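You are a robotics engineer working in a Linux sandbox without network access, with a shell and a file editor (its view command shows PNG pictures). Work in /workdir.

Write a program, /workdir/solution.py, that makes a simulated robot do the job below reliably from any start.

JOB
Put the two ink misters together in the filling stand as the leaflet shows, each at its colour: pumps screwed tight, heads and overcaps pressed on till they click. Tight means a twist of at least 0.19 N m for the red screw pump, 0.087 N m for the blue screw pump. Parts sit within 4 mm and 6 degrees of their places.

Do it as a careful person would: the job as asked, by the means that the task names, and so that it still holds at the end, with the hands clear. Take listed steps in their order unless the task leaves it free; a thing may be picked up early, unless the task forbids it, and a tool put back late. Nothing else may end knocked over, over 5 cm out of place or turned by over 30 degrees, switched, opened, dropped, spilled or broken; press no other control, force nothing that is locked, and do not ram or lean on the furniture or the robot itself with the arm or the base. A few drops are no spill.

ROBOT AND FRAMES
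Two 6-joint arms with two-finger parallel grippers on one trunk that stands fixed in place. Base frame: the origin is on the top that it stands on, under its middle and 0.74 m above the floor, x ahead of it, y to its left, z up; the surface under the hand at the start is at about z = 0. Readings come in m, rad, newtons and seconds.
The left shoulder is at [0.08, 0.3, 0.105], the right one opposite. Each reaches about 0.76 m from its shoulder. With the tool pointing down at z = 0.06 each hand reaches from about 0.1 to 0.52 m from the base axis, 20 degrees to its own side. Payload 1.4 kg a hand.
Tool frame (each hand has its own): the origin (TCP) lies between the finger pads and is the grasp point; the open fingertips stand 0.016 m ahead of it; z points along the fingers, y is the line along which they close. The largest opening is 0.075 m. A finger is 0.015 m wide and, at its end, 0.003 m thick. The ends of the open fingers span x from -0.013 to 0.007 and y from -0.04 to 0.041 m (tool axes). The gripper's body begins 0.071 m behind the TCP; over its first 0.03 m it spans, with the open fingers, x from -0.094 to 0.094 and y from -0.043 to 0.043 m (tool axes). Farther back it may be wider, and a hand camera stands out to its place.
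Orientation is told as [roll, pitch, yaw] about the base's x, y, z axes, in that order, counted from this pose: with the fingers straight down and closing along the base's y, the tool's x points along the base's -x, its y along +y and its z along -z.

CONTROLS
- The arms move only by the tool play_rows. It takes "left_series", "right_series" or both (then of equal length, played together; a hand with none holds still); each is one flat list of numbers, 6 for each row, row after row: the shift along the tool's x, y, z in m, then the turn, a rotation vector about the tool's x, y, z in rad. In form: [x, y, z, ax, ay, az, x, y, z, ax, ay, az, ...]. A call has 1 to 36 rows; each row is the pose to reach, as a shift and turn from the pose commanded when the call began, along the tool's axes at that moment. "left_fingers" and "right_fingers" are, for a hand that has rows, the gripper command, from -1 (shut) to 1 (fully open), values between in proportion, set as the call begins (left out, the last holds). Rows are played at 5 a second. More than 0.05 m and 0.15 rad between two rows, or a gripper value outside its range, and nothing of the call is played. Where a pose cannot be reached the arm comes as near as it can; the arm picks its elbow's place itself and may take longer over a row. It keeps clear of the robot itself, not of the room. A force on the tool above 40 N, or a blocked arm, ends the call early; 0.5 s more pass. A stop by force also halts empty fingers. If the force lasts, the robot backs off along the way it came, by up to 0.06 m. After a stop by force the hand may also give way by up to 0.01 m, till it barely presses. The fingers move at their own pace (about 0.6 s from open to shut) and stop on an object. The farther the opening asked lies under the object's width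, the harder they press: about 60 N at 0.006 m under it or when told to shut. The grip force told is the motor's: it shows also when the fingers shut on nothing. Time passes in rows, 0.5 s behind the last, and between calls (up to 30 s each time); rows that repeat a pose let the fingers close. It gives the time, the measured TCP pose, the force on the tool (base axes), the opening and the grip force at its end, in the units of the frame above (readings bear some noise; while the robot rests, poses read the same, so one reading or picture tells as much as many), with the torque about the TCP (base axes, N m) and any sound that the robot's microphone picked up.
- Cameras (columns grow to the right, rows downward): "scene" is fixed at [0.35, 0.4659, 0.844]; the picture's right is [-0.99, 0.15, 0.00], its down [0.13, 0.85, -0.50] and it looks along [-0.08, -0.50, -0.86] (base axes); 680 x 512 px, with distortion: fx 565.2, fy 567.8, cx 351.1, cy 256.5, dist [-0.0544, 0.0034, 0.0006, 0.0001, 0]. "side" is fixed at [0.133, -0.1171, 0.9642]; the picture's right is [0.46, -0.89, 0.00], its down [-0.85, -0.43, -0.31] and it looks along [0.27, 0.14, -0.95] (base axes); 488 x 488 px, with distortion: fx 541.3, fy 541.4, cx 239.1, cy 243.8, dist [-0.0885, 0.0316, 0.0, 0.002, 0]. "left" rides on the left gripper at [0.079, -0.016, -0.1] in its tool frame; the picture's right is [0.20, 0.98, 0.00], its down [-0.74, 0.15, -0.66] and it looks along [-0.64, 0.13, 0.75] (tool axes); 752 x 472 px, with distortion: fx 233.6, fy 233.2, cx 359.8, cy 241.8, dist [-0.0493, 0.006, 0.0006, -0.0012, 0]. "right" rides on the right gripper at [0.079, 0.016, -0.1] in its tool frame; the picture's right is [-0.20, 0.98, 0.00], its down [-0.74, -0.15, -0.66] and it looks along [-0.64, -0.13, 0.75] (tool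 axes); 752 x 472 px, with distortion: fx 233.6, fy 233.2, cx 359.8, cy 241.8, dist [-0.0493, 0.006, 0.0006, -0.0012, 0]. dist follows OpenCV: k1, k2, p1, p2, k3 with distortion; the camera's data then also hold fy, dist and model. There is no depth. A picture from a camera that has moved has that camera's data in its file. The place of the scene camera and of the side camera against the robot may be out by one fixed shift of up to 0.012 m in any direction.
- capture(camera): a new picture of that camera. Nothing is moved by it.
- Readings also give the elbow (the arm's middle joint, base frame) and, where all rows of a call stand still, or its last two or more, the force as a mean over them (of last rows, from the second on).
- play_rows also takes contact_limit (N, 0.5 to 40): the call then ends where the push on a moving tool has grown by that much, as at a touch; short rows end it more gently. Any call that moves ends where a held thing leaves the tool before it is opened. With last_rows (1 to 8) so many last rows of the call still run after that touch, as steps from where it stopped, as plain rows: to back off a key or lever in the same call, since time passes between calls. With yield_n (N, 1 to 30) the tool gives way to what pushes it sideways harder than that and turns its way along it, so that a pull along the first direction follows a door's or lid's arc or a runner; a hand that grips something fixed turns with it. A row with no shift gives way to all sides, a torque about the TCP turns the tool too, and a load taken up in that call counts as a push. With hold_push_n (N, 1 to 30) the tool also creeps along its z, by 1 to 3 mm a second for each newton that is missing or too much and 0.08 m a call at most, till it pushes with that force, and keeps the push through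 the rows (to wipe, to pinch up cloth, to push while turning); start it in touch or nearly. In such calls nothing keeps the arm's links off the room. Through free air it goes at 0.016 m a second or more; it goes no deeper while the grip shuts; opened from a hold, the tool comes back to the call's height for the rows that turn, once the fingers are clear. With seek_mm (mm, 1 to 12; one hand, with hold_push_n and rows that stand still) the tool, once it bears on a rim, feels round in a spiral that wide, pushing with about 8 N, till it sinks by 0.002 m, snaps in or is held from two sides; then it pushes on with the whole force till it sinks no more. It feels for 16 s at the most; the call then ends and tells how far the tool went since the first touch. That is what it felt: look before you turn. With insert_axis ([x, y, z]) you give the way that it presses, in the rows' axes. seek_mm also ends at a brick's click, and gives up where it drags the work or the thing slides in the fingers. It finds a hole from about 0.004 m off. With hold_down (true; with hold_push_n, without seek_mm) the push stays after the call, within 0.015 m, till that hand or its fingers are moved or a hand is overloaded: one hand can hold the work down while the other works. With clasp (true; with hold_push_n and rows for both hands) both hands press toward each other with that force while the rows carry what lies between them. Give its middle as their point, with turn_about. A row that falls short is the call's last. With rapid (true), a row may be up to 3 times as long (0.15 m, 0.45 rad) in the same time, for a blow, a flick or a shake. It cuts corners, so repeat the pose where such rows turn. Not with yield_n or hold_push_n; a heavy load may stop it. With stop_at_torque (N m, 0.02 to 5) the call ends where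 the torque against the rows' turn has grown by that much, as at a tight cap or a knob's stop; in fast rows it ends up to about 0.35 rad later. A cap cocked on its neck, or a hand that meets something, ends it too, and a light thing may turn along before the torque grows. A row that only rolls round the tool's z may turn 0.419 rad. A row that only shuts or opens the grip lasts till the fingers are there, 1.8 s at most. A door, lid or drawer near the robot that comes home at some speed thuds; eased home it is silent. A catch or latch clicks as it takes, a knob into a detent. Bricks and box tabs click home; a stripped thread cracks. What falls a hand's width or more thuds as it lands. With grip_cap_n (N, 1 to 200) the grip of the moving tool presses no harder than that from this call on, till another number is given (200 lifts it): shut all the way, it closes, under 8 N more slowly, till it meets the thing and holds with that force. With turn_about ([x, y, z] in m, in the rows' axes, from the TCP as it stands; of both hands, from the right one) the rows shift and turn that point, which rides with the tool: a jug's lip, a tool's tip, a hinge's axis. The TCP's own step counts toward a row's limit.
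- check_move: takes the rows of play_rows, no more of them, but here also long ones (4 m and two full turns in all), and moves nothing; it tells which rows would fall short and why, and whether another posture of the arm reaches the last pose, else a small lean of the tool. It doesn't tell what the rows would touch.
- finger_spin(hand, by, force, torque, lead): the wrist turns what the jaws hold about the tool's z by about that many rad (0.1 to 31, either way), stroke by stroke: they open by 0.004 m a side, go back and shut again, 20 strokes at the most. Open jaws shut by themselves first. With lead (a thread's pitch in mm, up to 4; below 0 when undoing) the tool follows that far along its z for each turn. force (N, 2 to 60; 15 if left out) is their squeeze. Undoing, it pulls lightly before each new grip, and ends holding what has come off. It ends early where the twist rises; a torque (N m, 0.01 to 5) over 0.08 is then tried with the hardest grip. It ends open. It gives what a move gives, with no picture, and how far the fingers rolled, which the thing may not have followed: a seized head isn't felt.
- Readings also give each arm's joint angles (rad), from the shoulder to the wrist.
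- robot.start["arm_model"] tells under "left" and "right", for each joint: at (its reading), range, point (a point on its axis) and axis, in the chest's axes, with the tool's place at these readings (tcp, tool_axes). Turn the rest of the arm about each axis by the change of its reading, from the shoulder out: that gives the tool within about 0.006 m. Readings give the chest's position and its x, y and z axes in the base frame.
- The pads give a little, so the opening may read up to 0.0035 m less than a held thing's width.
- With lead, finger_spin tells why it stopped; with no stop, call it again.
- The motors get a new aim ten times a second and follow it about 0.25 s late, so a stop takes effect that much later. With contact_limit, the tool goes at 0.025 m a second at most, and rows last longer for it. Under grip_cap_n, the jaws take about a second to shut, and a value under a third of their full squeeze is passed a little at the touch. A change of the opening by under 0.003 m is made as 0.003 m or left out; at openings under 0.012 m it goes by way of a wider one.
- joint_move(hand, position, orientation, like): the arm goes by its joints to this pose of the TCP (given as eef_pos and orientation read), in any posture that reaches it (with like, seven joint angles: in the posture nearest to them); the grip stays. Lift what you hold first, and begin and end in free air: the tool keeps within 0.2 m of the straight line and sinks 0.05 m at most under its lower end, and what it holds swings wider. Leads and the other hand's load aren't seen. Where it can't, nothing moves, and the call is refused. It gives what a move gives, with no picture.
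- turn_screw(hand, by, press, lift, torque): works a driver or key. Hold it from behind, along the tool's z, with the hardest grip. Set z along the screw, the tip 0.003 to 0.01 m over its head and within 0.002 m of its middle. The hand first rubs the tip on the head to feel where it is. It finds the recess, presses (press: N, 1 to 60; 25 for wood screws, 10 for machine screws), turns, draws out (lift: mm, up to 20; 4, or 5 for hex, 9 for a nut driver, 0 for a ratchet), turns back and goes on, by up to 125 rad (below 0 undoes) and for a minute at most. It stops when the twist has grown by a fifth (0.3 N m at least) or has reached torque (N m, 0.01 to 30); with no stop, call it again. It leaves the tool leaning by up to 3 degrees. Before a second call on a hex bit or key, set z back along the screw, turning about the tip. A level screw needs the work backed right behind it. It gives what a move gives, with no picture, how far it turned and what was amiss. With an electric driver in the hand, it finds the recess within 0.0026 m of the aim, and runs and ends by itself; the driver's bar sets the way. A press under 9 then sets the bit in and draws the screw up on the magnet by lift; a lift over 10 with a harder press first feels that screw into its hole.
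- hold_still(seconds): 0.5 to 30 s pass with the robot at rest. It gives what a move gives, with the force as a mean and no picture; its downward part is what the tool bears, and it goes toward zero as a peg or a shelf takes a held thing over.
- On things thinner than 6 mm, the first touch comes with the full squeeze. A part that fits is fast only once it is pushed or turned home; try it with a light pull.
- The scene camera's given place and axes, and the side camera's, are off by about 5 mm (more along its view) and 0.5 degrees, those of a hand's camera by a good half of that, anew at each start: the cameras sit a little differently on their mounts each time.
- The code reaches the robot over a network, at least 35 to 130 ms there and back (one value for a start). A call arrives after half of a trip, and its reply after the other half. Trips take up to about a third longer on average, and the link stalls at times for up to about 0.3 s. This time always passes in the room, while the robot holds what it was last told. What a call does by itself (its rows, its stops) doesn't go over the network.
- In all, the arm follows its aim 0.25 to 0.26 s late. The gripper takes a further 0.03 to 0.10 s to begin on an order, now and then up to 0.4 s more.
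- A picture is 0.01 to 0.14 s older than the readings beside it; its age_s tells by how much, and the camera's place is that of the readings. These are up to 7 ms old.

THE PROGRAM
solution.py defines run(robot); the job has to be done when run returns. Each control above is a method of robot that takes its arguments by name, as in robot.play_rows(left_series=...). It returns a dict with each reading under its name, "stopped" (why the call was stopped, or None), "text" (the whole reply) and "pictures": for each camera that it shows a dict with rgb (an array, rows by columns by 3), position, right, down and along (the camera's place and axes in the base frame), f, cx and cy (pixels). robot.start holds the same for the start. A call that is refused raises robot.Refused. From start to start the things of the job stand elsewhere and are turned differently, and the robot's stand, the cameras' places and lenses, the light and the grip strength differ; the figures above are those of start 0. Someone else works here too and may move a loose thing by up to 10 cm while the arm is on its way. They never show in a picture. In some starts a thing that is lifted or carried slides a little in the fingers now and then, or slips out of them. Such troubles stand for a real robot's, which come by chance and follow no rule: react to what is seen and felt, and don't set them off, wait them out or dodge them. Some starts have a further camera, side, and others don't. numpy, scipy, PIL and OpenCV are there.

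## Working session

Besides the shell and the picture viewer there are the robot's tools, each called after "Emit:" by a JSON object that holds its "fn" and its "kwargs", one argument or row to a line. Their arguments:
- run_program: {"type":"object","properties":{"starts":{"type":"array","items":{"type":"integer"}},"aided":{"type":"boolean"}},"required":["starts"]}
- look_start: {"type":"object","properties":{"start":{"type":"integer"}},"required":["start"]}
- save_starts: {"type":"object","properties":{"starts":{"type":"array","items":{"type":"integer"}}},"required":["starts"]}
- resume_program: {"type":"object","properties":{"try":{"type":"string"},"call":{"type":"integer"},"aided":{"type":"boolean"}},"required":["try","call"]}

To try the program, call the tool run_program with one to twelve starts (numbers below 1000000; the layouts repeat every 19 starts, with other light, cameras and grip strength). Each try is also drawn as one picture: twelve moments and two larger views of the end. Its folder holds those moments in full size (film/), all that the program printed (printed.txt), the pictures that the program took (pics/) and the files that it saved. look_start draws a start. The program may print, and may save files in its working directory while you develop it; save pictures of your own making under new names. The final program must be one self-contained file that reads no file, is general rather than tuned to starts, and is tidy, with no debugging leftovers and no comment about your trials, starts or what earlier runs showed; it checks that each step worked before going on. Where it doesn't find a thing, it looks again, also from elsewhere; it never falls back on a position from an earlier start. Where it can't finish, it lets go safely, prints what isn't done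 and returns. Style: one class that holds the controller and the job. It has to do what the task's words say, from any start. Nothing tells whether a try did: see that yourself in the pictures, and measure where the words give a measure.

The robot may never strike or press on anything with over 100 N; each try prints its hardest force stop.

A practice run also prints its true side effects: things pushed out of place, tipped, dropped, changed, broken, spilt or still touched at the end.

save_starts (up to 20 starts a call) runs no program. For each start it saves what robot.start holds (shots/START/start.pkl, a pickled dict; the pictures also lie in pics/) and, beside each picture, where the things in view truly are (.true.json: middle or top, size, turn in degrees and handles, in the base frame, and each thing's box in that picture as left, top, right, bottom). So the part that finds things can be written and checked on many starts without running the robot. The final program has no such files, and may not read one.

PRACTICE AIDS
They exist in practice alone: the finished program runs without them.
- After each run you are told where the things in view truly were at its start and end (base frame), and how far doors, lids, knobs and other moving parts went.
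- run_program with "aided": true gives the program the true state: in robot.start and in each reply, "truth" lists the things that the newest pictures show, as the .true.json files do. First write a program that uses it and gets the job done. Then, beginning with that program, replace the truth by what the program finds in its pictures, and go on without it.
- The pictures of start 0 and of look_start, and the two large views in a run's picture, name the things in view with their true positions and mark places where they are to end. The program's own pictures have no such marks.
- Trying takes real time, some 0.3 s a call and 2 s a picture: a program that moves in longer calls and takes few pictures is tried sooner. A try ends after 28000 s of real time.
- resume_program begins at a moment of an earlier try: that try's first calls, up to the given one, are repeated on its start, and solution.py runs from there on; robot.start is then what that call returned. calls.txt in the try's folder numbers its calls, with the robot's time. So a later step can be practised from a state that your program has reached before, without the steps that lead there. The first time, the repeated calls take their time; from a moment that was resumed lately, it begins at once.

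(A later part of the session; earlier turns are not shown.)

```bash
cd /workdir && cat ps.py; ls runs/087_start71/pics | grep png | sed 's/.png//;s/_left/L/;s/_right/R/' | tr '\n' ' '; echo; awk '{printf "%s:%s(%d) ",$1,substr($4,1,1),$2}' runs/087_start71/calls.txt | fold -w 4000 | head -4
```

```text
from PIL import Image, ImageDraw
import sys,os
def sheet(run,ks,out='view/a.png',cols=3,w=600):
    ims=[]
    for k in ks:
        for h in ('left','right'):
            f=f'runs/{run}/pics/{k:03d}_{h}.png'
            if os.path.exists(f):
                im=Image.open(f).convert('RGB'); im=im.resize((w,int(w*im.height/im.width)))
                ImageDraw.Draw(im).text((5,5),f'{k} {h}',fill=(255,255,0)); ims.append(im)
    H=ims[0].height; rows=-(-len(ims)//cols)
    S=Image.new('RGB',(w*cols,H*rows))
    for i,im in enumerate(ims): S.paste(im,((i%cols)*w,(i//cols)*H))
    S.save(out)
if __name__=='__main__':
    sheet(sys.argv[1],[int(a) for a in sys.argv[2:]])
000L 000R 000_scene 000_side 008L 011L 013L 016L 018L 020L 023L 025L 029R 031R 034R 036R 039R 041R 043R 046R 050L 053L 055L 058L 060L 062L 065L 067L 071R 074R 076R 079R 081R 084R 086R 088R 093L 099L 101L 103L 107L 114L 116L 123L 126L 130L 132L 134L 136L 140L 145L 147L 154L 158R 163R 165R 167R 171R 176R 178R 179R 182R 187R 190R 192R 196L 198L 200L 202L 204L 207L 209L 211L 213L 215L 218R 220R 223R 225R 227R 229R 231R 233R 236R 238R 241L 244L 246L 248L 250L 252L 254L 256L 258L 262R 264R 266R 268R 270R 272R 274R 276R 279R 282L 284L 286L 288L 291L 293L 295L 297L 299L 301L 304R 306R 308R 310R 313R 315R 317R 319R 321R 324L 327L 329L 331L 333L 335L 337L 339L 341L 343L 346R 349R 351R 353R 355R 357R 359R 361R 363R 367L 369L 371L 373L 375L 377L 379L 381L 383L 385L 389R 391R 393R 395R 397R 399R 401R 403R 405R 409L 411L 413L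 415L 417L 419L 421L 423L 425L 427L 430R 433R 435R 437R 439R 441R 443R 445R 447R 450R 455R 457R 459R 462R 467R 470R 476R 479R 481R 484L 486L 488L 490L 492L 495L 497L 499L 501L 503L 506R 508R 510R 512R 514R 516R 518R 520R 522R 526L 529L 533L 535L 537L 539L 547R 556R 565R 573R 585R 596R 609R 613R 616R 618R 620R 623R 626R 628R 629R 632R 635R 639R 642R 646L 655L 664L 672L 680L 692L 703L 708R 713R 715R 717R 719R 722R 726R 728R 734R 737L 740L 746L 748L 750L 753L 757L 759L 761L 769L 772L 775L 777L 779L 782L 787L 791L 793L 794L 796L 800L 802L 805L 808L 811L 815L 821L 823L 826R 828R 830R 833L 835L 838R 840R 843R 846L 848L 851R 853R 855R 857R 860L 862L 864L 867R 869R 872L 874L 877L 880R 882R 885L 887L 889L 892R 894R 897L 899L 901L 904R 907R 910L 912L 914L 917R 919R 922L 924L 926L 929R 931R 934L 937L 939L 942R 944R 947L 949L 951L 954R 956R 959L 961L 963L 966R 968R 972L 974L 976L 
1:p(1) 2:p(2) 3:j(3) 4:p(5) 5:j(6) 6:p(8) 7:c(8) 8:p(11) 9:c(11) 10:p(15) 11:c(15) 12:p(17) 13:c(17) 14:p(20) 15:c(20) 16:p(22) 17:c(22) 18:p(25) 19:c(25) 20:p(27) 21:c(27) 22:p(28) 23:p(30) 24:c(30) 25:p(33) 26:c(33) 27:p(37) 28:c(37) 29:p(39) 30:c(39) 31:p(42) 32:c(42) 33:p(44) 34:c(44) 35:p(47) 36:c(47) 37:p(49) 38:c(49) 39:p(56) 40:p(59) 41:c(59) 42:p(61) 43:c(61) 44:p(65) 45:c(65) 46:p(67) 47:c(67) 48:p(70) 49:c(70) 50:p(72) 51:c(72) 52:p(75) 53:c(75) 54:p(77) 55:c(77) 56:p(79) 57:p(82) 58:c(82) 59:p(85) 60:c(85) 61:p(88) 62:c(88) 63:p(90) 64:c(90) 65:p(93) 66:c(93) 67:p(95) 68:c(95) 69:p(98) 70:c(98) 71:p(100) 72:c(100) 73:p(127) 74:p(129) 75:p(133) 76:c(133) 77:p(135) 78:p(141) 79:p(147) 80:c(147) 81:p(149) 82:c(149) 83:p(152) 84:c(152) 85:p(155) 86:p(160) 87:c(160) 88:p(162) 89:p(168) 90:p(174) 91:p(181) 92:c(181) 93:p(183) 94:c(183) 95:p(185) 96:p(186) 97:p(188) 98:p(189) 99:p(192) 100:c(192) 101:p(195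) 102:p(199) 103:c(199) 104:p(200) 105:p(207) 106:c(207) 107:p(209) 108:c(209) 109:p(211) 110:c(211) 111:p(214) 112:c(214) 113:p(217) 114:p(220) 115:c(220) 116:p(222) 117:p(229) 118:p(235) 119:c(235) 120:p(238) 121:c(238) 122:p(240) 123:p(241) 124:p(243) 125:p(244) 126:p(247) 127:c(247) 128:p(250) 129:p(254) 130:p(256) 131:c(256) 132:p(259) 133:p(265) 134:p(271) 135:c(271) 136:p(273) 137:c(273) 138:p(277) 139:c(277) 140:p(280) 141:p(284) 142:c(284) 143:p(286) 144:p(292) 145:p(298) 146:c(298) 147:p(302) 148:c(302) 149:c(302) 150:p(304) 151:p(311) 152:c(311) 153:p(314) 154:p(315) 155:p(316) 156:c(317) 157:p(318) 158:p(322) 159:c(322) 160:p(325) 161:c(325) 162:p(329) 163:p(333) 164:c(333) 165:p(337) 166:c(337) 167:p(342) 168:c(342) 169:p(345) 170:c(345) 171:p(349) 172:c(349) 173:p(351) 174:c(351) 175:p(354) 176:c(354) 177:p(356) 178:c(356) 179:p(358) 180:c(358) 181:p(361) 182:c(361) 183:p(363) 184:p(365) 185:c(365) 186:p(367) 187:c(368) 188:p(371) 189:c(371) 190:p(373) 191:c(373) 192:p(376) 193:c(376) 194:p(378) 195:c(378) 196:p(381) 197:c(381) 198:p(383) 199:c(383) 200:p(391) 201:c(392) 202:p(397) 203:c(397) 204:p(403) 205:p(407) 206:c(407) 207:p(414) 208:c(414) 209:p(417) 210:c(417) 211:p(420) 212:c(420) 213:p(422) 214:c(422) 215:p(425) 216:c(425) 217:p(427) 218:c(427) 219:p(430) 220:c(430) 221:p(432) 222:c(432) 223:p(434) 224:p(436) 225:c(436) 226:p(439) 227:c(439) 228:p(442) 229:c(442) 230:p(444) 231:c(445) 232:p(447) 233:c(447) 234:p(449) 235:c(450) 236:p(452) 237:c(452) 238:p(454) 239:c(454) 240:p(460) 241:c(460) 242:p(466) 243:p(470) 244:c(470) 245:p(475) 246:c(475) 247:p(481) 248:c(481) 249:p(484) 250:c(484) 251:p(487) 252:c(487) 253:p(489) 254:c(489) 255:p(492) 256:c(492) 257:p(494) 258:c(495) 259:p(497) 260:c(497) 261:p(499) 262:c(499) 263:p(501) 264:p(503) 265:c(503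) 266:p(506) 267:c(506) 268:p(509) 269:c(509) 270:p(511) 271:c(511) 272:p(514) 273:c(514) 274:p(516) 275:c(516) 276:p(519) 277:c(519) 278:p(521) 279:c(521) 280:p(528) 281:c(528) 282:p(535) 283:p(539) 284:c(539) 285:p(545) 286:c(545) 287:p(552) 288:c(552) 289:p(555) 290:c(555) 291:p(558) 292:c(558) 293:p(560) 294:c(560) 295:p(563) 296:c(563) 297:p(565) 298:c(565) 299:p(568) 300:c(568) 301:p(570) 302:c(570) 303:p(572) 304:p(573) 305:c(573) 306:p(576) 307:c(576) 308:p(580) 309:c(580) 310:p(582) 311:c(582) 312:p(585) 313:c(585) 314:p(587) 315:c(587) 316:p(590) 317:c(590) 318:p(592) 319:c(592) 320:p(597) 321:c(597) 322:p(603) 323:p(607) 324:c(607) 325:p(612) 326:c(612) 327:p(618) 328:c(618) 329:p(620) 330:c(621) 331:p(624) 332:c(624) 333:p(626) 334:c(626) 335:p(629) 336:c(629) 337:p(631) 338:c(631) 339:p(634) 340:c(634) 341:p(636) 342:c(636) 343:p(638) 344:p(641) 345:c(641) 346:p(644) 347:c(644) 348:p(647) 349:c(647) 350:p(649) 351:c(649) 352:p(652) 353:c(652) 354:p(654) 355:c(655) 356:p(657) 357:c(657) 358:p(659) 359:c(659) 360:p(665) 361:c(665) 362:p(671) 363:p(675) 364:c(675) 365:p(679) 366:c(679) 367:p(685) 368:c(685) 369:p(688) 370:c(688) 371:p(692) 372:c(692) 373:p(694) 374:c(694) 375:p(697) 376:c(697) 377:p(699) 378:c(699) 379:p(702) 380:c(702) 381:p
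(704) 382:c(704) 383:p(706) 384:p(708) 385:c(708) 386:p(711) 387:c(711) 388:p(715) 389:c(715) 390:p(717) 391:c(717) 392:p(720) 393:c(720) 394:p(722) 395:c(722) 396:p(724) 397:c(724) 398:p(727) 399:c(727) 400:p(733) 401:c(733) 402:p(740) 403:p(742) 404:c(742) 405:p(744) 406:p(750) 407:p(756) 408:c(756) 409:p(759) 410:c(759) 411:p(762) 412:c(762) 413:p(765) 414:p(767) 415:c(767) 416:p(769) 417:p(776) 418:p(782) 419:p(788) 420:c(788) 421:p(791) 422:c(791) 423:p(793) 424:p(794) 425:p(795) 426:p(796) 427:p(799) 428:c(799) 429:p(803) 430:p(806) 431:c(806) 432:p(809) 433:c(809) 434:p(813) 435:p(818) 436:c(818) 437:p(821) 438:c(821) 439:p(826) 440:c(826) 441:p(828) 442:c(829) 443:p(832) 444:c(832) 445:p(834) 446:c(834) 447:p(837) 448:c(837) 449:p(839) 450:c(839) 451:p(842) 452:c(842) 453:p(844) 454:c(844) 455:p(846) 456:p(848) 457:c(848) 458:p(851) 459:c(851) 460:p(855) 461:c(855) 462:p(857) 463:c(857) 464:p(860) 465:c(860) 466:p(862) 467:c(862) 468:p(864) 469:c(864) 470:p(866) 471:c(867) 472:p(872) 473:c(872) 474:p(877) 475:p(881) 476:c(881) 477:p(885) 478:p(887) 479:c(887) 480:p(890) 481:p(896) 482:p(902) 483:c(902) 484:p(904) 485:c(905) 486:p(908) 487:c(908) 488:p(911) 489:c(911) 490:p(914) 491:p(916) 492:p(919) 493:p(921) 494:p(925) 495:p(930) 496:c(930) 497:p(932) 498:p(938) 499:p(941) 500:p(943) 501:p(948) 502:p(949) 503:p(951) 504:p(955) 505:c(955) 506:p(962) 507:p(965) 508:p(967) 509:p(971) 510:p(973) 511:p(975) 512:p(979) 513:c(979) 514:p(986) 515:p(989) 516:p(991) 517:p(995) 518:p(997) 519:p(998) 520:p(1003) 521:c(1003) 522:p(1010) 523:p(1012) 524:p(1015) 525:p(1016) 526:p(1018) 527:p(1020) 528:p(1021) 529:p(1024) 530:p(1026) 531:p(1031) 532:c(1031) 533:p(1038) 534:p(1040) 535:p(1043) 536:p(1044) 537:p(1046) 538:p(1048) 539:p(1049) 540:p(1052) 541:p(1054) 542:p(1059) 543:c(1059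) 544:p(1066) 545:p(1072) 546:p(1074) 547:p(1077) 548:p(1079) 549:p(1081) 550:p(1082) 551:p(1084) 552:p(1087) 553:p(1088) 554:p(1093) 555:c(1093) 556:p(1095) 557:p(1098) 558:p(1103) 559:c(1103) 560:p(1105) 561:p(1111) 562:c(1112) 563:p(1114) 564:c(1114) 565:p(1117) 566:c(1117) 567:p(1121) 568:p(1124) 569:c(1124) 570:p(1126) 571:p(1132) 572:c(1132) 573:p(1135) 574:c(1135) 575:c(1135) 576:p(1138) 577:p(1144) 578:c(1144) 579:p(1150) 580:c(1150) 581:p(1153) 582:p(1154) 583:p(1156) 584:c(1156) 585:p(1158) 586:p(1161) 587:c(1161) 588:p(1163) 589:p(1168) 590:p(1171) 591:c(1171) 592:p(1173) 593:p(1179) 594:p(1182) 595:p(1184) 596:p(1189) 597:p(1190) 598:p(1192) 599:p(1196) 600:c(1196) 601:p(1203) 602:p(1206) 603:p(1207) 604:p(1212) 605:p(1214) 606:p(1215) 607:p(1220) 608:c(1220) 609:p(1226) 610:p(1229) 611:p(1231) 612:p(1235) 613:p(1237) 614:p(1239) 615:p(1243) 616:c(1243) 617:p(1250) 618:p(1253) 619:p(1254) 620:p(1259) 621:p(1260) 622:p(1262) 623:p(1267) 624:c(1267) 625:p(1273) 626:p(1275) 627:p(1278) 628:p(1279) 629:p(1281) 630:p(1282) 631:p(1284) 632:p(1286) 633:p(1288) 634:p(1292) 635:c(1292) 636:p(1299) 637:p(1301) 638:p(1303) 639:p(1305) 640:p(1306) 641:p(1308) 642:p(1309) 643:p(1312) 644:p(1313) 645:p(1318) 646:c(1318) 647:p(1320) 648:p(1327) 649:p(1331) 650:p(1335) 651:c(1335) 652:p(1337) 653:p(1343) 654:p(1349) 655:c(1349) 656:p(1350) 657:c(1351) 658:p(1352) 659:c(1352) 660:p(1354) 661:c(1354) 662:p(1357) 663:p(1360) 664:c(1360) 665:p(1362) 666:p(1368) 667:p(1374) 668:c(1374) 669:p(1377) 670:c(1377) 671:p(1379) 672:p(1380) 673:p(1381) 674:p(1383) 675:p(1385) 676:c(1385) 677:p(1389) 678:p(1391) 679:c(1391) 680:p(1397) 681:p(1401) 682:c(1401) 683:p(1403) 684:p(1409) 685:p(1415) 686:p(1421) 687:c(1421) 688:p(1423) 689:c(1423) 690:p(1426) 691:c(1426) 692:p(1428) 693:p(1431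) 694:c(1431) 695:p(1433) 696:p(1439) 697:p(1445) 698:c(1445) 699:p(1451) 700:c(1451) 701:p(1455) 702:c(1455) 703:p(1456) 704:p(1457) 705:p(1458) 706:p(1459) 707:p(1461) 708:p(1463) 709:p(1465) 710:c(1465) 711:p(1467) 712:p(1471) 713:c(1471) 714:p(1473) 715:p(1479) 716:c(1479) 717:p(1481) 718:c(1481) 719:p(1484) 720:c(1484) 721:p(1487) 722:p(1492) 723:c(1492) 724:p(1494) 725:p(1500) 726:
p(1506) 727:c(1506) 728:p(1512) 729:p(1518) 730:p(1524) 731:c(1525) 732:p(1527) 733:c(1527) 734:c(1528) 735:p(1534) 736:c(1534) 737:p(1540) 738:p(1546) 739:p(1552) 740:c(1552) 741:p(1555) 742:c(1555) 743:p(1557) 744:p(1559) 745:c(1559) 746:p(1564) 747:p(1567) 748:c(1567) 749:p(1569) 750:p(1576) 751:c(1576) 752:p(1582) 753:p(1588) 754:c(1588) 755:p(1591) 756:p(1593) 757:p(1594) 758:p(1597) 759:p(1598) 760:c(1598) 761:p(1607) 762:c(1607) 763:p(1612) 764:p(1615) 765:c(1615) 766:p(1624) 767:c(1624) 768:p(1628) 769:c(1628) 770:p(1638) 771:p(1642) 772:c(1642) 773:p(1645) 774:c(1645) 775:p(1655) 776:p(1658) 777:c(1658) 778:p(1661) 779:c(1661) 780:p(1671) 781:c(1671) 782:p(1675) 783:p(1679) 784:c(1679) 785:p(1688) 786:c(1688) 787:p(1692) 788:p(1696) 789:c(1696) 790:p(1704) 791:c(1704) 792:p(1708) 793:c(1708) 794:p(1710) 795:c(1710) 796:p(1719) 797:p(1723) 798:c(1723) 799:p(1726) 800:c(1726) 801:p(1730) 802:c(1730) 803:p(1740) 804:p(1744) 805:c(1744) 806:p(1747) 807:c(1747) 808:p(1751) 809:p(1755) 810:c(1755) 811:p(1759) 812:c(1759) 813:p(1768) 814:c(1769) 815:p(1773) 816:p(1776) 817:c(1776) 818:p(1780) 819:c(1780) 820:p(1790) 821:p(1794) 822:c(1794) 823:p(1797) 824:c(1797) 825:p(1807) 826:c(1807) 827:p(1812) 828:p(1815) 829:c(1815) 830:p(1818) 831:c(1818) 832:p(1828) 833:p(1832) 834:c(1832) 835:p(1835) 836:c(1835) 837:p(1845) 838:c(1845) 839:p(1850) 840:p(1853) 841:c(1853) 842:p(1862) 843:c(1862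) 844:p(1866) 845:p(1870) 846:c(1870) 847:p(1879) 848:c(1879) 849:p(1883) 850:c(1883) 851:p(1893) 852:p(1897) 853:c(1897) 854:p(1900) 855:c(1900) 856:p(1910) 857:p(1914) 858:c(1914) 859:p(1917) 860:c(1917) 861:p(1928) 862:c(1928) 863:p(1932) 864:p(1936) 865:c(1936) 866:p(1945) 867:c(1945) 868:p(1949) 869:p(1953) 870:c(1953) 871:p(1962) 872:c(1962) 873:p(1966) 874:c(1966) 875:p(1977) 876:p(1980) 877:c(1980) 878:p(1983) 879:c(1983) 880:p(1988) 881:p(1992) 882:c(1992) 883:p(2002) 884:c(2002) 885:p(2006) 886:c(2006) 887:p(2018) 888:p(2021) 889:c(2021) 890:p(2024) 891:c(2024) 892:p(2028) 893:p(2033) 894:c(2033) 895:p(2042) 896:c(2042) 897:p(2047) 898:c(2047) 899:p(2058) 900:p(2061) 901:c(2061) 902:p(2065) 903:c(2065) 904:p(2069) 905:p(2073) 906:c(2073) 907:p(2083) 908:c(2083) 909:p(2088) 910:c(2088) 911:p(2098) 
```

```bash
cd /workdir && python3 ps.py 087_start71 154 158 165 167 171 176 179 182 187 190 192 196 && cp view/a.png view/b.png && python3 ps.py 087_start71 236 238 241 276 279 445 447 450 455 459 462 470
```

```text
(no output)
```

View /workdir/view/b.png

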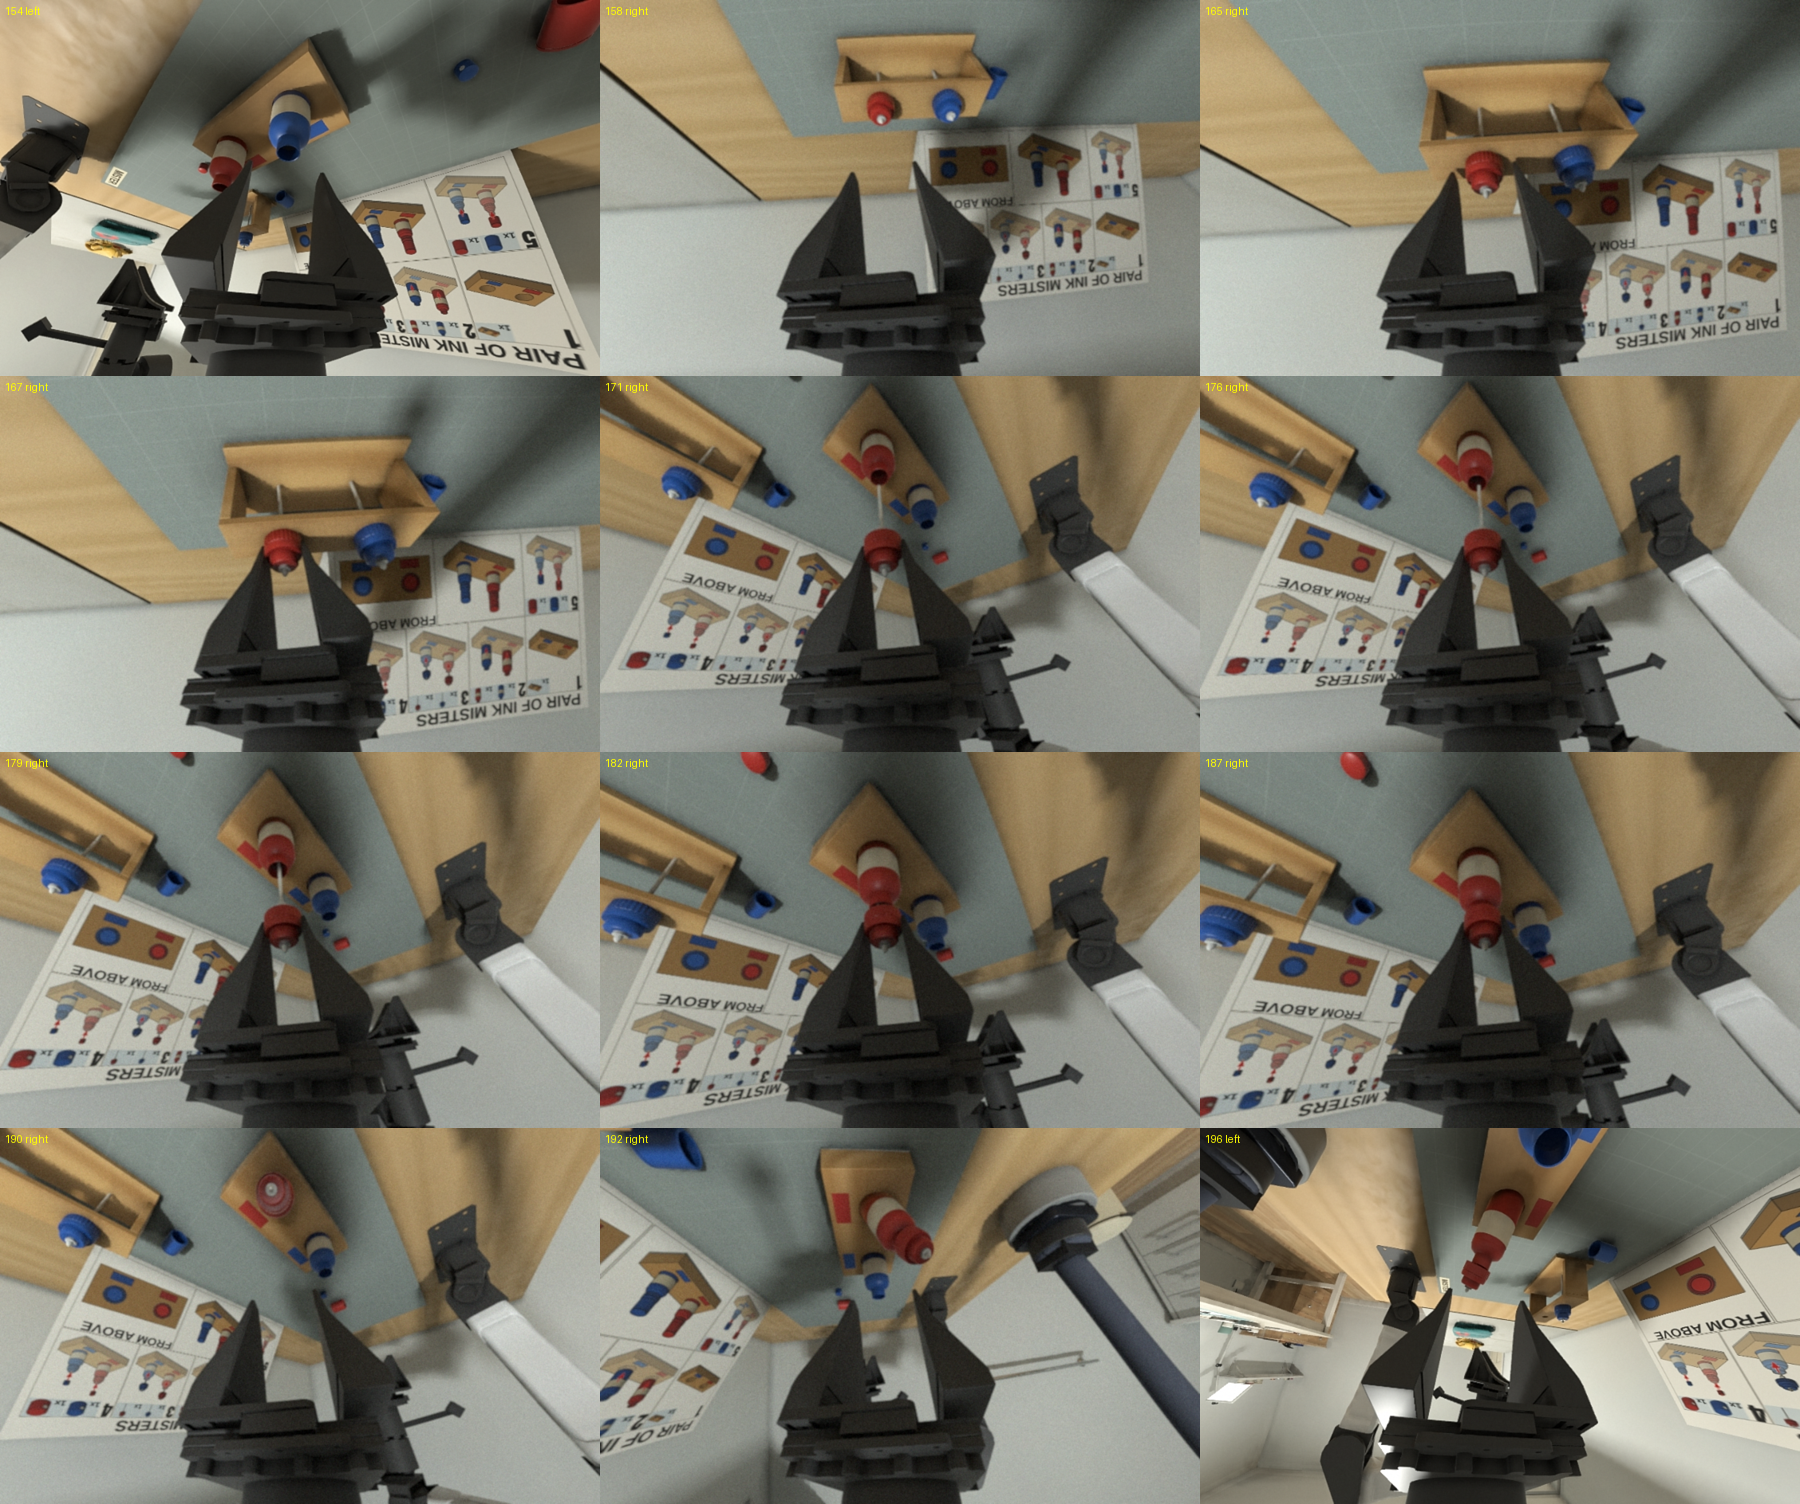

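View /workdir/view/a.png

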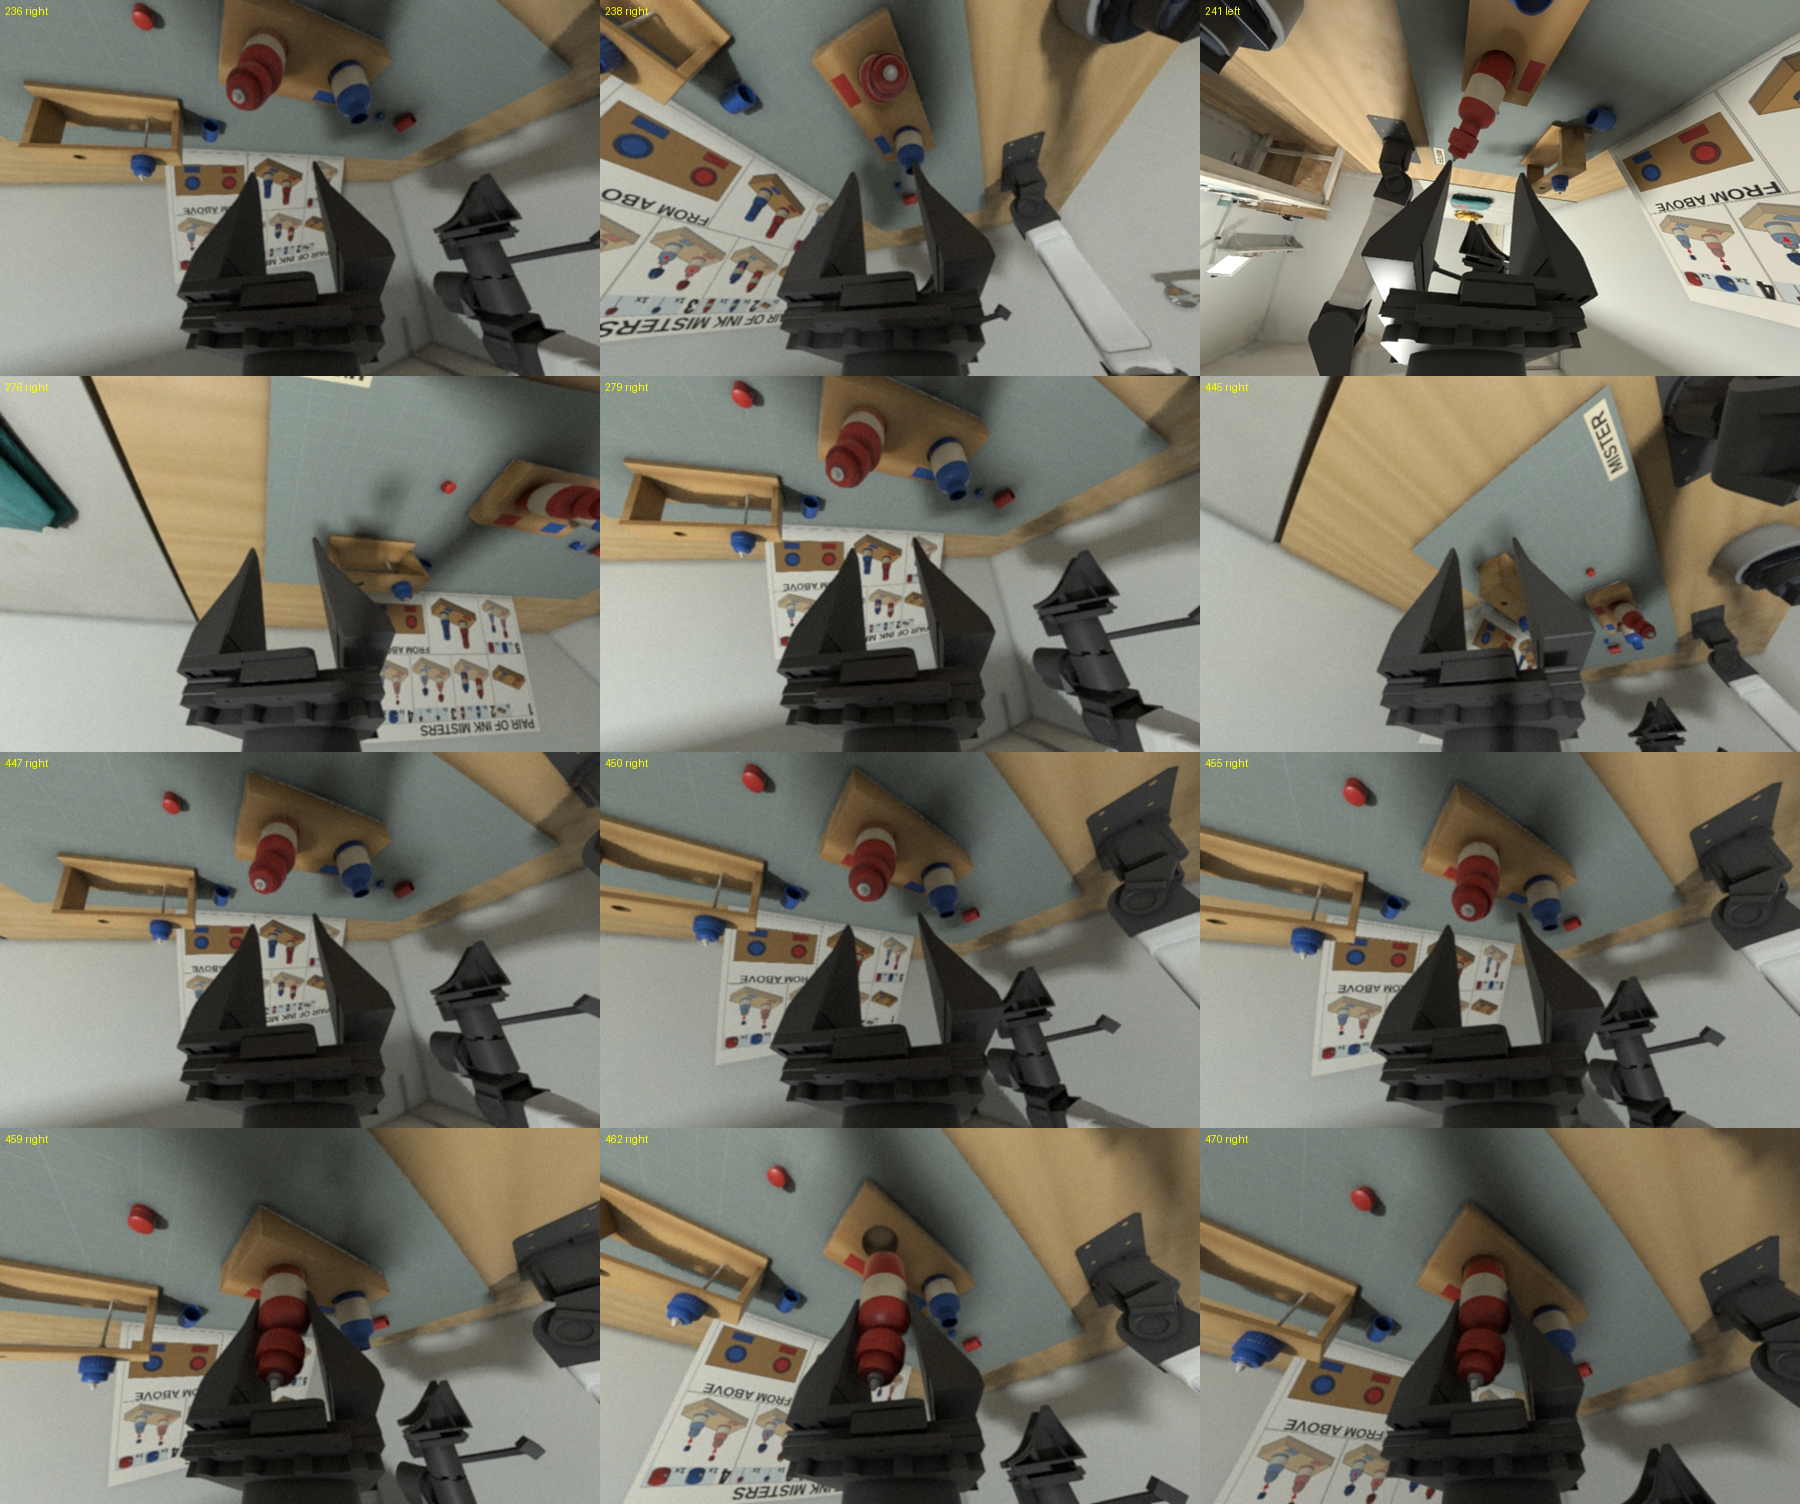

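```bash
cd /workdir && cat src/20_view.py; cat runs/087_start71/pics/190_right.json; sed -n 1,44p runs/088_start71/log.txt | cut -c1-120
```

```text
# ---------------------------------------------------------------- pictures

def white_balance(picture):
    """The gains that undo a hand camera's colour cast; it always has the gripper's grey body in view."""
    gains = GRIPPER_TONE / picture["rgb"][380:420, 300:420].mean((0, 1))
    return gains / gains.mean()


def make_view(picture, gains):
    fx, fy = picture["f"], picture.get("fy", picture["f"])
    lens = np.array([[fx, 0, picture["cx"]], [0, fy, picture["cy"]], [0, 0, 1.0]])
    rgb = np.ascontiguousarray(np.minimum(picture["rgb"] * gains + 0.5, 255), np.uint8)
    return Record(rgb=rgb, smooth=blur(rgb, 0.7), t=np.array(picture["position"], float),
                  r=nearest_rotation(np.array([picture["right"], picture["down"], picture["along"]]).T),
                  lens=lens, dist=np.array(picture.get("dist", np.zeros(5)), float))


def to_pixels(view, c):
    z = np.maximum(c[..., 2], 1e-3)
    x, y = c[..., 0] / z, c[..., 1] / z
    k1, k2, p1, p2, k3 = view.dist
    s = np.minimum(x * x + y * y, 4.5)
    gain = 1 + s * (k1 + s * (k2 + s * k3))
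    u = x * gain + 2 * p1 * x * y + p2 * (s + 2 * np.minimum(x * x, 4.5))
    v = y * gain + 2 * p2 * x * y + p1 * (s + 2 * np.minimum(y * y, 4.5))
    return np.stack([view.lens[0, 0] * u + view.lens[0, 2], view.lens[1, 1] * v + view.lens[1, 2]], -1)


def project(view, points):
    return to_pixels(view, (points - view.t) @ view.r)


def rays(view, pixels):
    """Directions of the lines of sight through pixels."""
    pixels = np.asarray(pixels, float).reshape(-1, 1, 2)
    if not len(pixels):
        return np.zeros((0, 3))
    xy = cv2.undistortPointsIter(pixels, view.lens, view.dist, None, None, (3, 30, 1e-6))[:, 0]
    return unit(np.c_[xy, np.ones(len(xy))]) @ view.r.T


def at_height(view, directions, z):
    return view.t + directions * ((z - view.t[2]) / np.minimum(directions[:, 2], -1e-3))[:, None]


def sample(image, pixels):
    """The image's values at sub-pixel places, zero outside."""
    flat = np.clip(pixels.reshape(-1, 2), -9, 9999).astype(np.float32)
    padded = np.vstack([flat, np.zeros((1000 - len(flat) % 1000, 2), np.float32)]).reshape(-1, 1000, 2)
    values = cv2.remap(image, padded, None, cv2.INTER_LINEAR, borderMode=cv2.BORDER_CONSTANT)
    return values.reshape(-1, *image.shape[2:])[:len(flat)].reshape(pixels.shape[:-1] + image.shape[2:])


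def blur(image, sigma):
    return cv2.GaussianBlur(image, (0, 0), sigma)


def grow(mask, pixels):
    return cv2.dilate(mask.astype(np.uint8), np.ones((2 * pixels + 1,) * 2, np.uint8)) > 0


# ---------------------------------------------------------------- the board's grid as a gauge

def grid_lines(view):
    """The strength of thin bright lines on plain grey ground, and where that ground is."""
    rgb = view.rgb.astype(np.float32)
    tone = np.log(blur(rgb, 1.5) + 4)
    grey = np.log(rgb @ np.float32([0.3, 0.5, 0.2]) + 4)
    smooth = blur(grey, 1.5)
    plain = ((np.abs(tone[..., 0] - tone[..., 1] + 0.03) < 0.16) & (np.abs(tone[..., 2] - tone[..., 1] + 0.04) < 0.2)
             & (tone[..., 1] > 3.3) & (np.hypot(cv2.Sobel(smooth, -1, 1, 0), cv2.Sobel(smooth, -1, 0, 1)) < 0.24))
    plain = (~grow(~plain, 4)).astype(np.float32)
    plain[:3], plain[-3:], plain[:, :3], plain[:, -3:] = 0, 0, 0, 0
    return (blur(grey, 0.8) - blur(grey, 2.5)) * plain, plain


def search_grid(view, lines, plain, span, yaw_span):
    """Turns and lifts the view till the lines it sees are evenly spaced, then shifts it onto the nearest ones."""
    noise = np.sqrt(blur(lines ** 2, 15) / np.maximum(blur(plain, 15), 0.05))
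    directions = rays(view, np.argwhere((lines > 1.6 * noise) & (plain > 0))[:, ::-1])
    directions = directions[np.linalg.norm(at_height(view, directions, MAT_Z) - view.t, axis=1) < 0.4]
    if len(directions) < 200:
        return 0.0
    directions = directions[::len(directions) // 2000 + 1].astype(np.float32)

    def waves(tries):
        d = (about(2, tries[:, 2]) @ turn(tries[:, :3] * [1, 1, 0])).astype(np.float32) @ directions.T
        scale = ((MAT_Z - view.t[2]) * (1 + tries[:, 3]) * 2 * np.pi / GRID).astype(np.float32)
        phase = d[:, :2] / np.minimum(d[:, 2:], -1e-3) * scale[:, None, None]
        return np.cos(phase).mean(2) + 1j * np.sin(phase).mean(2)

    def best_of(tries):
        found = np.concatenate([waves(tries[i:i + 200]) for i in range(0, len(tries), 200)])
        k = np.sqrt(np.abs(found)).sum(1).argmax()
        return tries[k], found[k]

    tilts, yaws = (np.arange(-np.ceil(s / 0.025), np.ceil(s / 0.025) + 1) * 0.025 for s in (span, yaw_span))
    best, wave = best_of(np.array(np.meshgrid(tilts, tilts, yaws, [-0.04, 0, 0.04])).reshape(4, -1).T)
    for step in (0.012, 0.012, 0.006, 0.006, 0.003):
        best, wave = best_of(best + np.array(np.meshgrid(*[[-step, 0, step]] * 4)).reshape(4, -1).T)
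    view.r = about(2, best[2]) @ turn(best[:3] * [1, 1, 0]) @ view.r
    view.t = view.t + np.r_[wrap(-np.angle(wave) * GRID / 2 / np.pi - view.t[:2], GRID), (view.t[2] - MAT_Z) * best[3]]
    return np.abs(wave).min() * np.sqrt(len(directions))


def fit_grid(view, lines, plain, spread):
    """Refines the view's pose on the grid's lines. Returns the information matrix, or None if too few are seen."""
    nodes = np.array(np.meshgrid(np.arange(-19, 20), np.arange(-19, 20), [0])).reshape(3, -1).T
    nodes = (nodes + np.round(view.t / GRID) * [1, 1, 0]) * GRID + MAT_Z * UP
    ways = np.repeat(np.eye(3)[:2], len(nodes), 0)
    middles = np.vstack([nodes, nodes]) + ways * GRID / 2
    seen = ((sample(plain, project(view, middles)) > 0.5) & ((middles - view.t) @ view.r[:, 2] > 0.03)
            & (np.linalg.norm(middles - view.t, axis=1) < 0.45))
    middles, ways = middles[seen], ways[seen]
    if len(middles) < 12:
        return None
    t0, r0, stiffness = view.t, view.r, np.linalg.inv(spread)
    for reach in (5, 3, 2):
        along = project(view, middles[:, None] + ways[:, None] * np.linspace(-0.009, 0.009, 19)[:, None])
        length = np.linalg.norm(along[:, -1] - along[:, 0], axis=1)
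        normals = unit(along[:, -1] - along[:, 0])[:, ::-1] * [-1, 1]
        offsets = np.arange(-reach - 0.5, reach + 0.51, 0.5)
        probes = along[:, :, None] + normals[:, None, None] * offsets[:, None]
        profile = sample(lines, probes).mean(1)
        k = profile[:, 1:-1].argmax(1) + 1
        before, peak, after = (profile[np.arange(len(k)), k + i] for i in (-1, 0, 1))
        found = offsets[k] + np.clip((before - after) / np.minimum(before - 2 * peak + after, -1e-9), -2, 2) / 4
        target = (along[:, 9] * normals).sum(1) + found
        good = (peak > 0.003) & (peak >= before) & (peak >= after) & (length > 7)
        good &= sample(plain, probes).mean((1, 2)) > 0.7
        trust = good * np.clip(peak / 0.012, 0, 1) ** 2 * np.clip(length / 20, 0, 1) / 0.35 ** 2
        for _ in range(4):
            c = (middles - view.t) @ view.r
            pixels = to_pixels(view, c)
            miss = target - (pixels * normals).sum(1)
            slope = np.stack([((to_pixels(view, c + 1e-5 * e) - pixels) * normals).sum(1) / 1e-5
                              for e in np.eye(3)], 1) @ view.r.T
            j = np.c_[-slope, np.cross(slope, middles - view.t)]
            weights = trust / (1 + (4 * miss / reach) ** 2) ** 2
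            information = j.T @ (j * weights[:, None])
            drift = np.r_[view.t - t0, turn_of(view.r @ r0.T)]
            step = np.linalg.solve(information + stiffness, j.T @ (weights * miss) - stiffness @ drift)
            view.t, view.r = view.t + step[:3], turn(step[3:]) @ view.r
    if (good & (np.abs(miss) < 0.6)).sum() < max(12, 0.62 * good.sum()):
        view.t, view.r = t0, r0
        return None
    return information


def camera_pose(arm, shot):
    """Where a hand's camera truly is for the joint readings of a shot, and how that depends on the arm's errors."""
    e = arm.errors
    p, r, points, axes = true_chain(arm, shot.q, shot.play)
    t = p + apply(r, shot.mount_t + e[30:33])
    joints = jacobian(t, points, axes)
    j = np.zeros(np.shape(t)[:-1] + (6, 36))
    j[..., :6] = np.eye(6)
    j[..., :3, 3:6] = -np.cross(np.eye(3), (t - e[:3])[..., None, :])
    for k, factor in enumerate((np.ones(6), gravity_torques(arm, shot.q), shot.play, shot.q - arm.at)):
        j[..., 6 * k + 6:6 * k + 12] = joints * factor[..., None, :]
    j[..., :3, 30:33] = j[..., 3:, 33:] = r
    return t, r @ turn(e[33:]) @ shot.mount_r, j


def calibrate(arm, rounds=3):
    """Fits the arm's errors to all its shots. The frame of the job is that of the board's grid."""
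    shots = Record(**{key: np.array([vars(shot)[key] for shot in arm.shots]) for key in vars(arm.shots[0])})
    weights = np.linalg.inv(np.linalg.inv(shots.information + np.eye(6)) + POSE_NOISE)
    for _ in range(rounds):
        t, r, j = camera_pose(arm, shots)
        miss = np.c_[shots.t - t, turn_of(shots.r @ inverse(r))]
        trust = weights / (1 + (miss * apply(weights, miss)).sum(1) / 40)[:, None, None]
        arm.spread = np.linalg.inv((inverse(j) @ trust @ j).sum(0) + np.diag(ERROR_SPREAD ** -2))
        arm.errors = arm.errors + arm.spread @ (apply(inverse(j) @ trust, miss).sum(0)
                                                - (arm.errors - ERROR_MEAN) / ERROR_SPREAD ** 2)


def gauge(view, spread):
    """Sets the view's pose by the grid, given its covariance. Returns the information matrix, or None."""
    t, r, doubt = view.t, view.r, np.sqrt(np.diag(spread))
    lines, plain = grid_lines(view)
    information = fit_grid(view, lines, plain, spread) if doubt[:3].max() < 0.003 else None
    if information is None and search_grid(view, lines, plain, 2.5 * doubt[3:5].max(), min(2.5 * doubt[5], 0.78)) > 6:
        information = fit_grid(view, lines, plain, spread + 25 * POSE_NOISE)
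    if information is not None:
        miss = np.r_[view.t - t, turn_of(view.r @ r.T)]
        if miss @ np.linalg.solve(spread + np.linalg.inv(information + np.eye(6)), miss) < 40:
            return information
    view.t, view.r = t, r
    return None


{"position": [0.1725, -0.1109, 0.2711], "right": [-0.7736, 0.6306, 0.0625], "down": [0.3589, 0.3548, 0.8633], "along": [0.5223, 0.6903, -0.5007], "f": 233.6, "cx": 359.8, "cy": 241.8, "fy": 233.2, "dist": [-0.0493, 0.006, 0.0006, -0.0012, 0], "model": "radial", "age_s": 0.027}sweep
 fly 4 right . p [ 258.7 -357.   165.9] l3 F [1.4 0.  1.5] Mz -0.03 op 75.0 g0
 fly 6 left . p [278.4 315.2 165.8] l3 F [ 1.4 -0.4  1. ] Mz -0.01 op 75.0 g0
 look #1 call 7 left  ['stand', 'red bottle', 'blue bottle', 'red pump', 'blue pump', 'red head', 'blue head', 'red cap'
 fly 8 left . p [256.8 289.8 171.3] l6 F [ 1.1 -0.7  0.7] Mz -0.06 op 75.0 g0
 look #2 call 9 left  
 fly 10 left . p [227.8 256.6 170.3] l6 F [ 0.6 -0.4  1. ] Mz 0.02 op 75.0 g0
 look #3 call 11 left  
 fly 12 left . p [217.3 164.3 163. ] l2 F [-1.5  0.3 -1.7] Mz -0.01 op 75.0 g0
 look #4 call 13 left  
 fly 14 left . p [296.7 154.8 172. ] l13 F [-2.5  1.  -0.9] Mz 0.05 op 75.0 g0
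 look #5 call 15 left  
 fly 16 left . p [379.7 206.9 162.4] l10 F [-1.4  1.7 -0.5] Mz 0.03 op 75.0 g0
 look #6 call 17 left  
 fly 18 left . p [364.6 290.8 168.1] l16 F [2.9 1.1 1.6] Mz 0.02 op 75.0 g0
 look #7 call 19 left  
 fly 20 left . p [270.9 346.7 163.5] l4 F [1.2 0.1 1.1] Mz -0.02 op 75.0 g0
 look #8 call 21 left  
 fly 22 left . p [270.1 347.2 163.5] l4 F [0.9 0.7 0.5] Mz 0.03 op 75.0 g0
 fly 23 right . p [ 271.2 -322.4  164. ] l2 F [-1.8 -0.8 -0.5] Mz 0.04 op 75.0 g0
 look #9 call 24 right UNGAUGED 
 fly 25 right . p [ 248.8 -299.7  171.3] l6 F [1.1 0.6 0.7] Mz 0.0 op 75.0 g0
 look #10 call 26 right  
 fly 27 right . p [ 226.7 -255.9  168.8] l9 F [1.4 0.  1. ] Mz -0.02 op 75.0 g0
 look #11 call 28 right  
 fly 29 right . p [ 218.5 -162.6  161.4] l4 F [-1.4 -2.2 -0.8] Mz 0.02 op 75.0 g0
 look #12 call 30 right  
 fly 31 right . p [ 292.4 -153.9  173.6] l14 F [-0.6 -1.  -1.3] Mz -0.04 op 75.0 g0
 look #13 call 32 right  
 fly 33 right . p [ 373.4 -209.2  162.9] l12 F [-1.6 -0.5 -1. ] Mz 0.01 op 75.0 g0
 look #14 call 34 right  
 fly 35 right . p [ 360.6 -291.   168.4] l18 F [1.1 1.1 0.6] Mz -0.01 op 75.0 g0
 look #15 call 36 right  
 fly 37 right . p [ 266.6 -348.3  162.4] l5 F [ 1.5 -0.5  1.4] Mz 0.03 op 75.0 g0
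 look #16 call 38 right  
found stand [247.2  10.1   8. ] t0.0 TRUE [247.2  10.1   8. ] t0 y88
found red bottle [248.1 252.3   8. ] t0.0 TRUE [248.2 252.1   8. ] t0 y116
found blue bottle [427.9 193.2   8. ] t0.0 TRUE [428.2 193.1   8. ] t0 y156
found red pump [ 380.6 -232.8   82. ] t0.0 TRUE [ 380.2 -232.9   82.5] t0 y-90
found blue pump [ 380.2 -166.4   82. ] t0.0 TRUE [ 380.2 -166.9   82.5] t0 y-90
found red head [ 249.1 -137.8    8. ] t0.0 TRUE [ 249.2 -137.9    8.5] t0 y93
found blue head [314.2 196.8   8. ] t0.0 TRUE [314.2 197.1   8.5] t0 y-62
found red cap [293.6 256.5  21. ] t90.0 TRUE [293.7 256.5  21. ] t90 y-5
found blue cap [412.3 -86.8  21. ] t90.0 TRUE [381.8 -84.2  21. ] t90 y-6
```

Emit:
{"fn": "save_starts", "kwargs": {
  "starts": [71]
}}

```text
shots/71: start.pkl, pics/000_scene.true.json, pics/000_right.true.json, pics/000_left.true.json, pics/000_side.true.json
```

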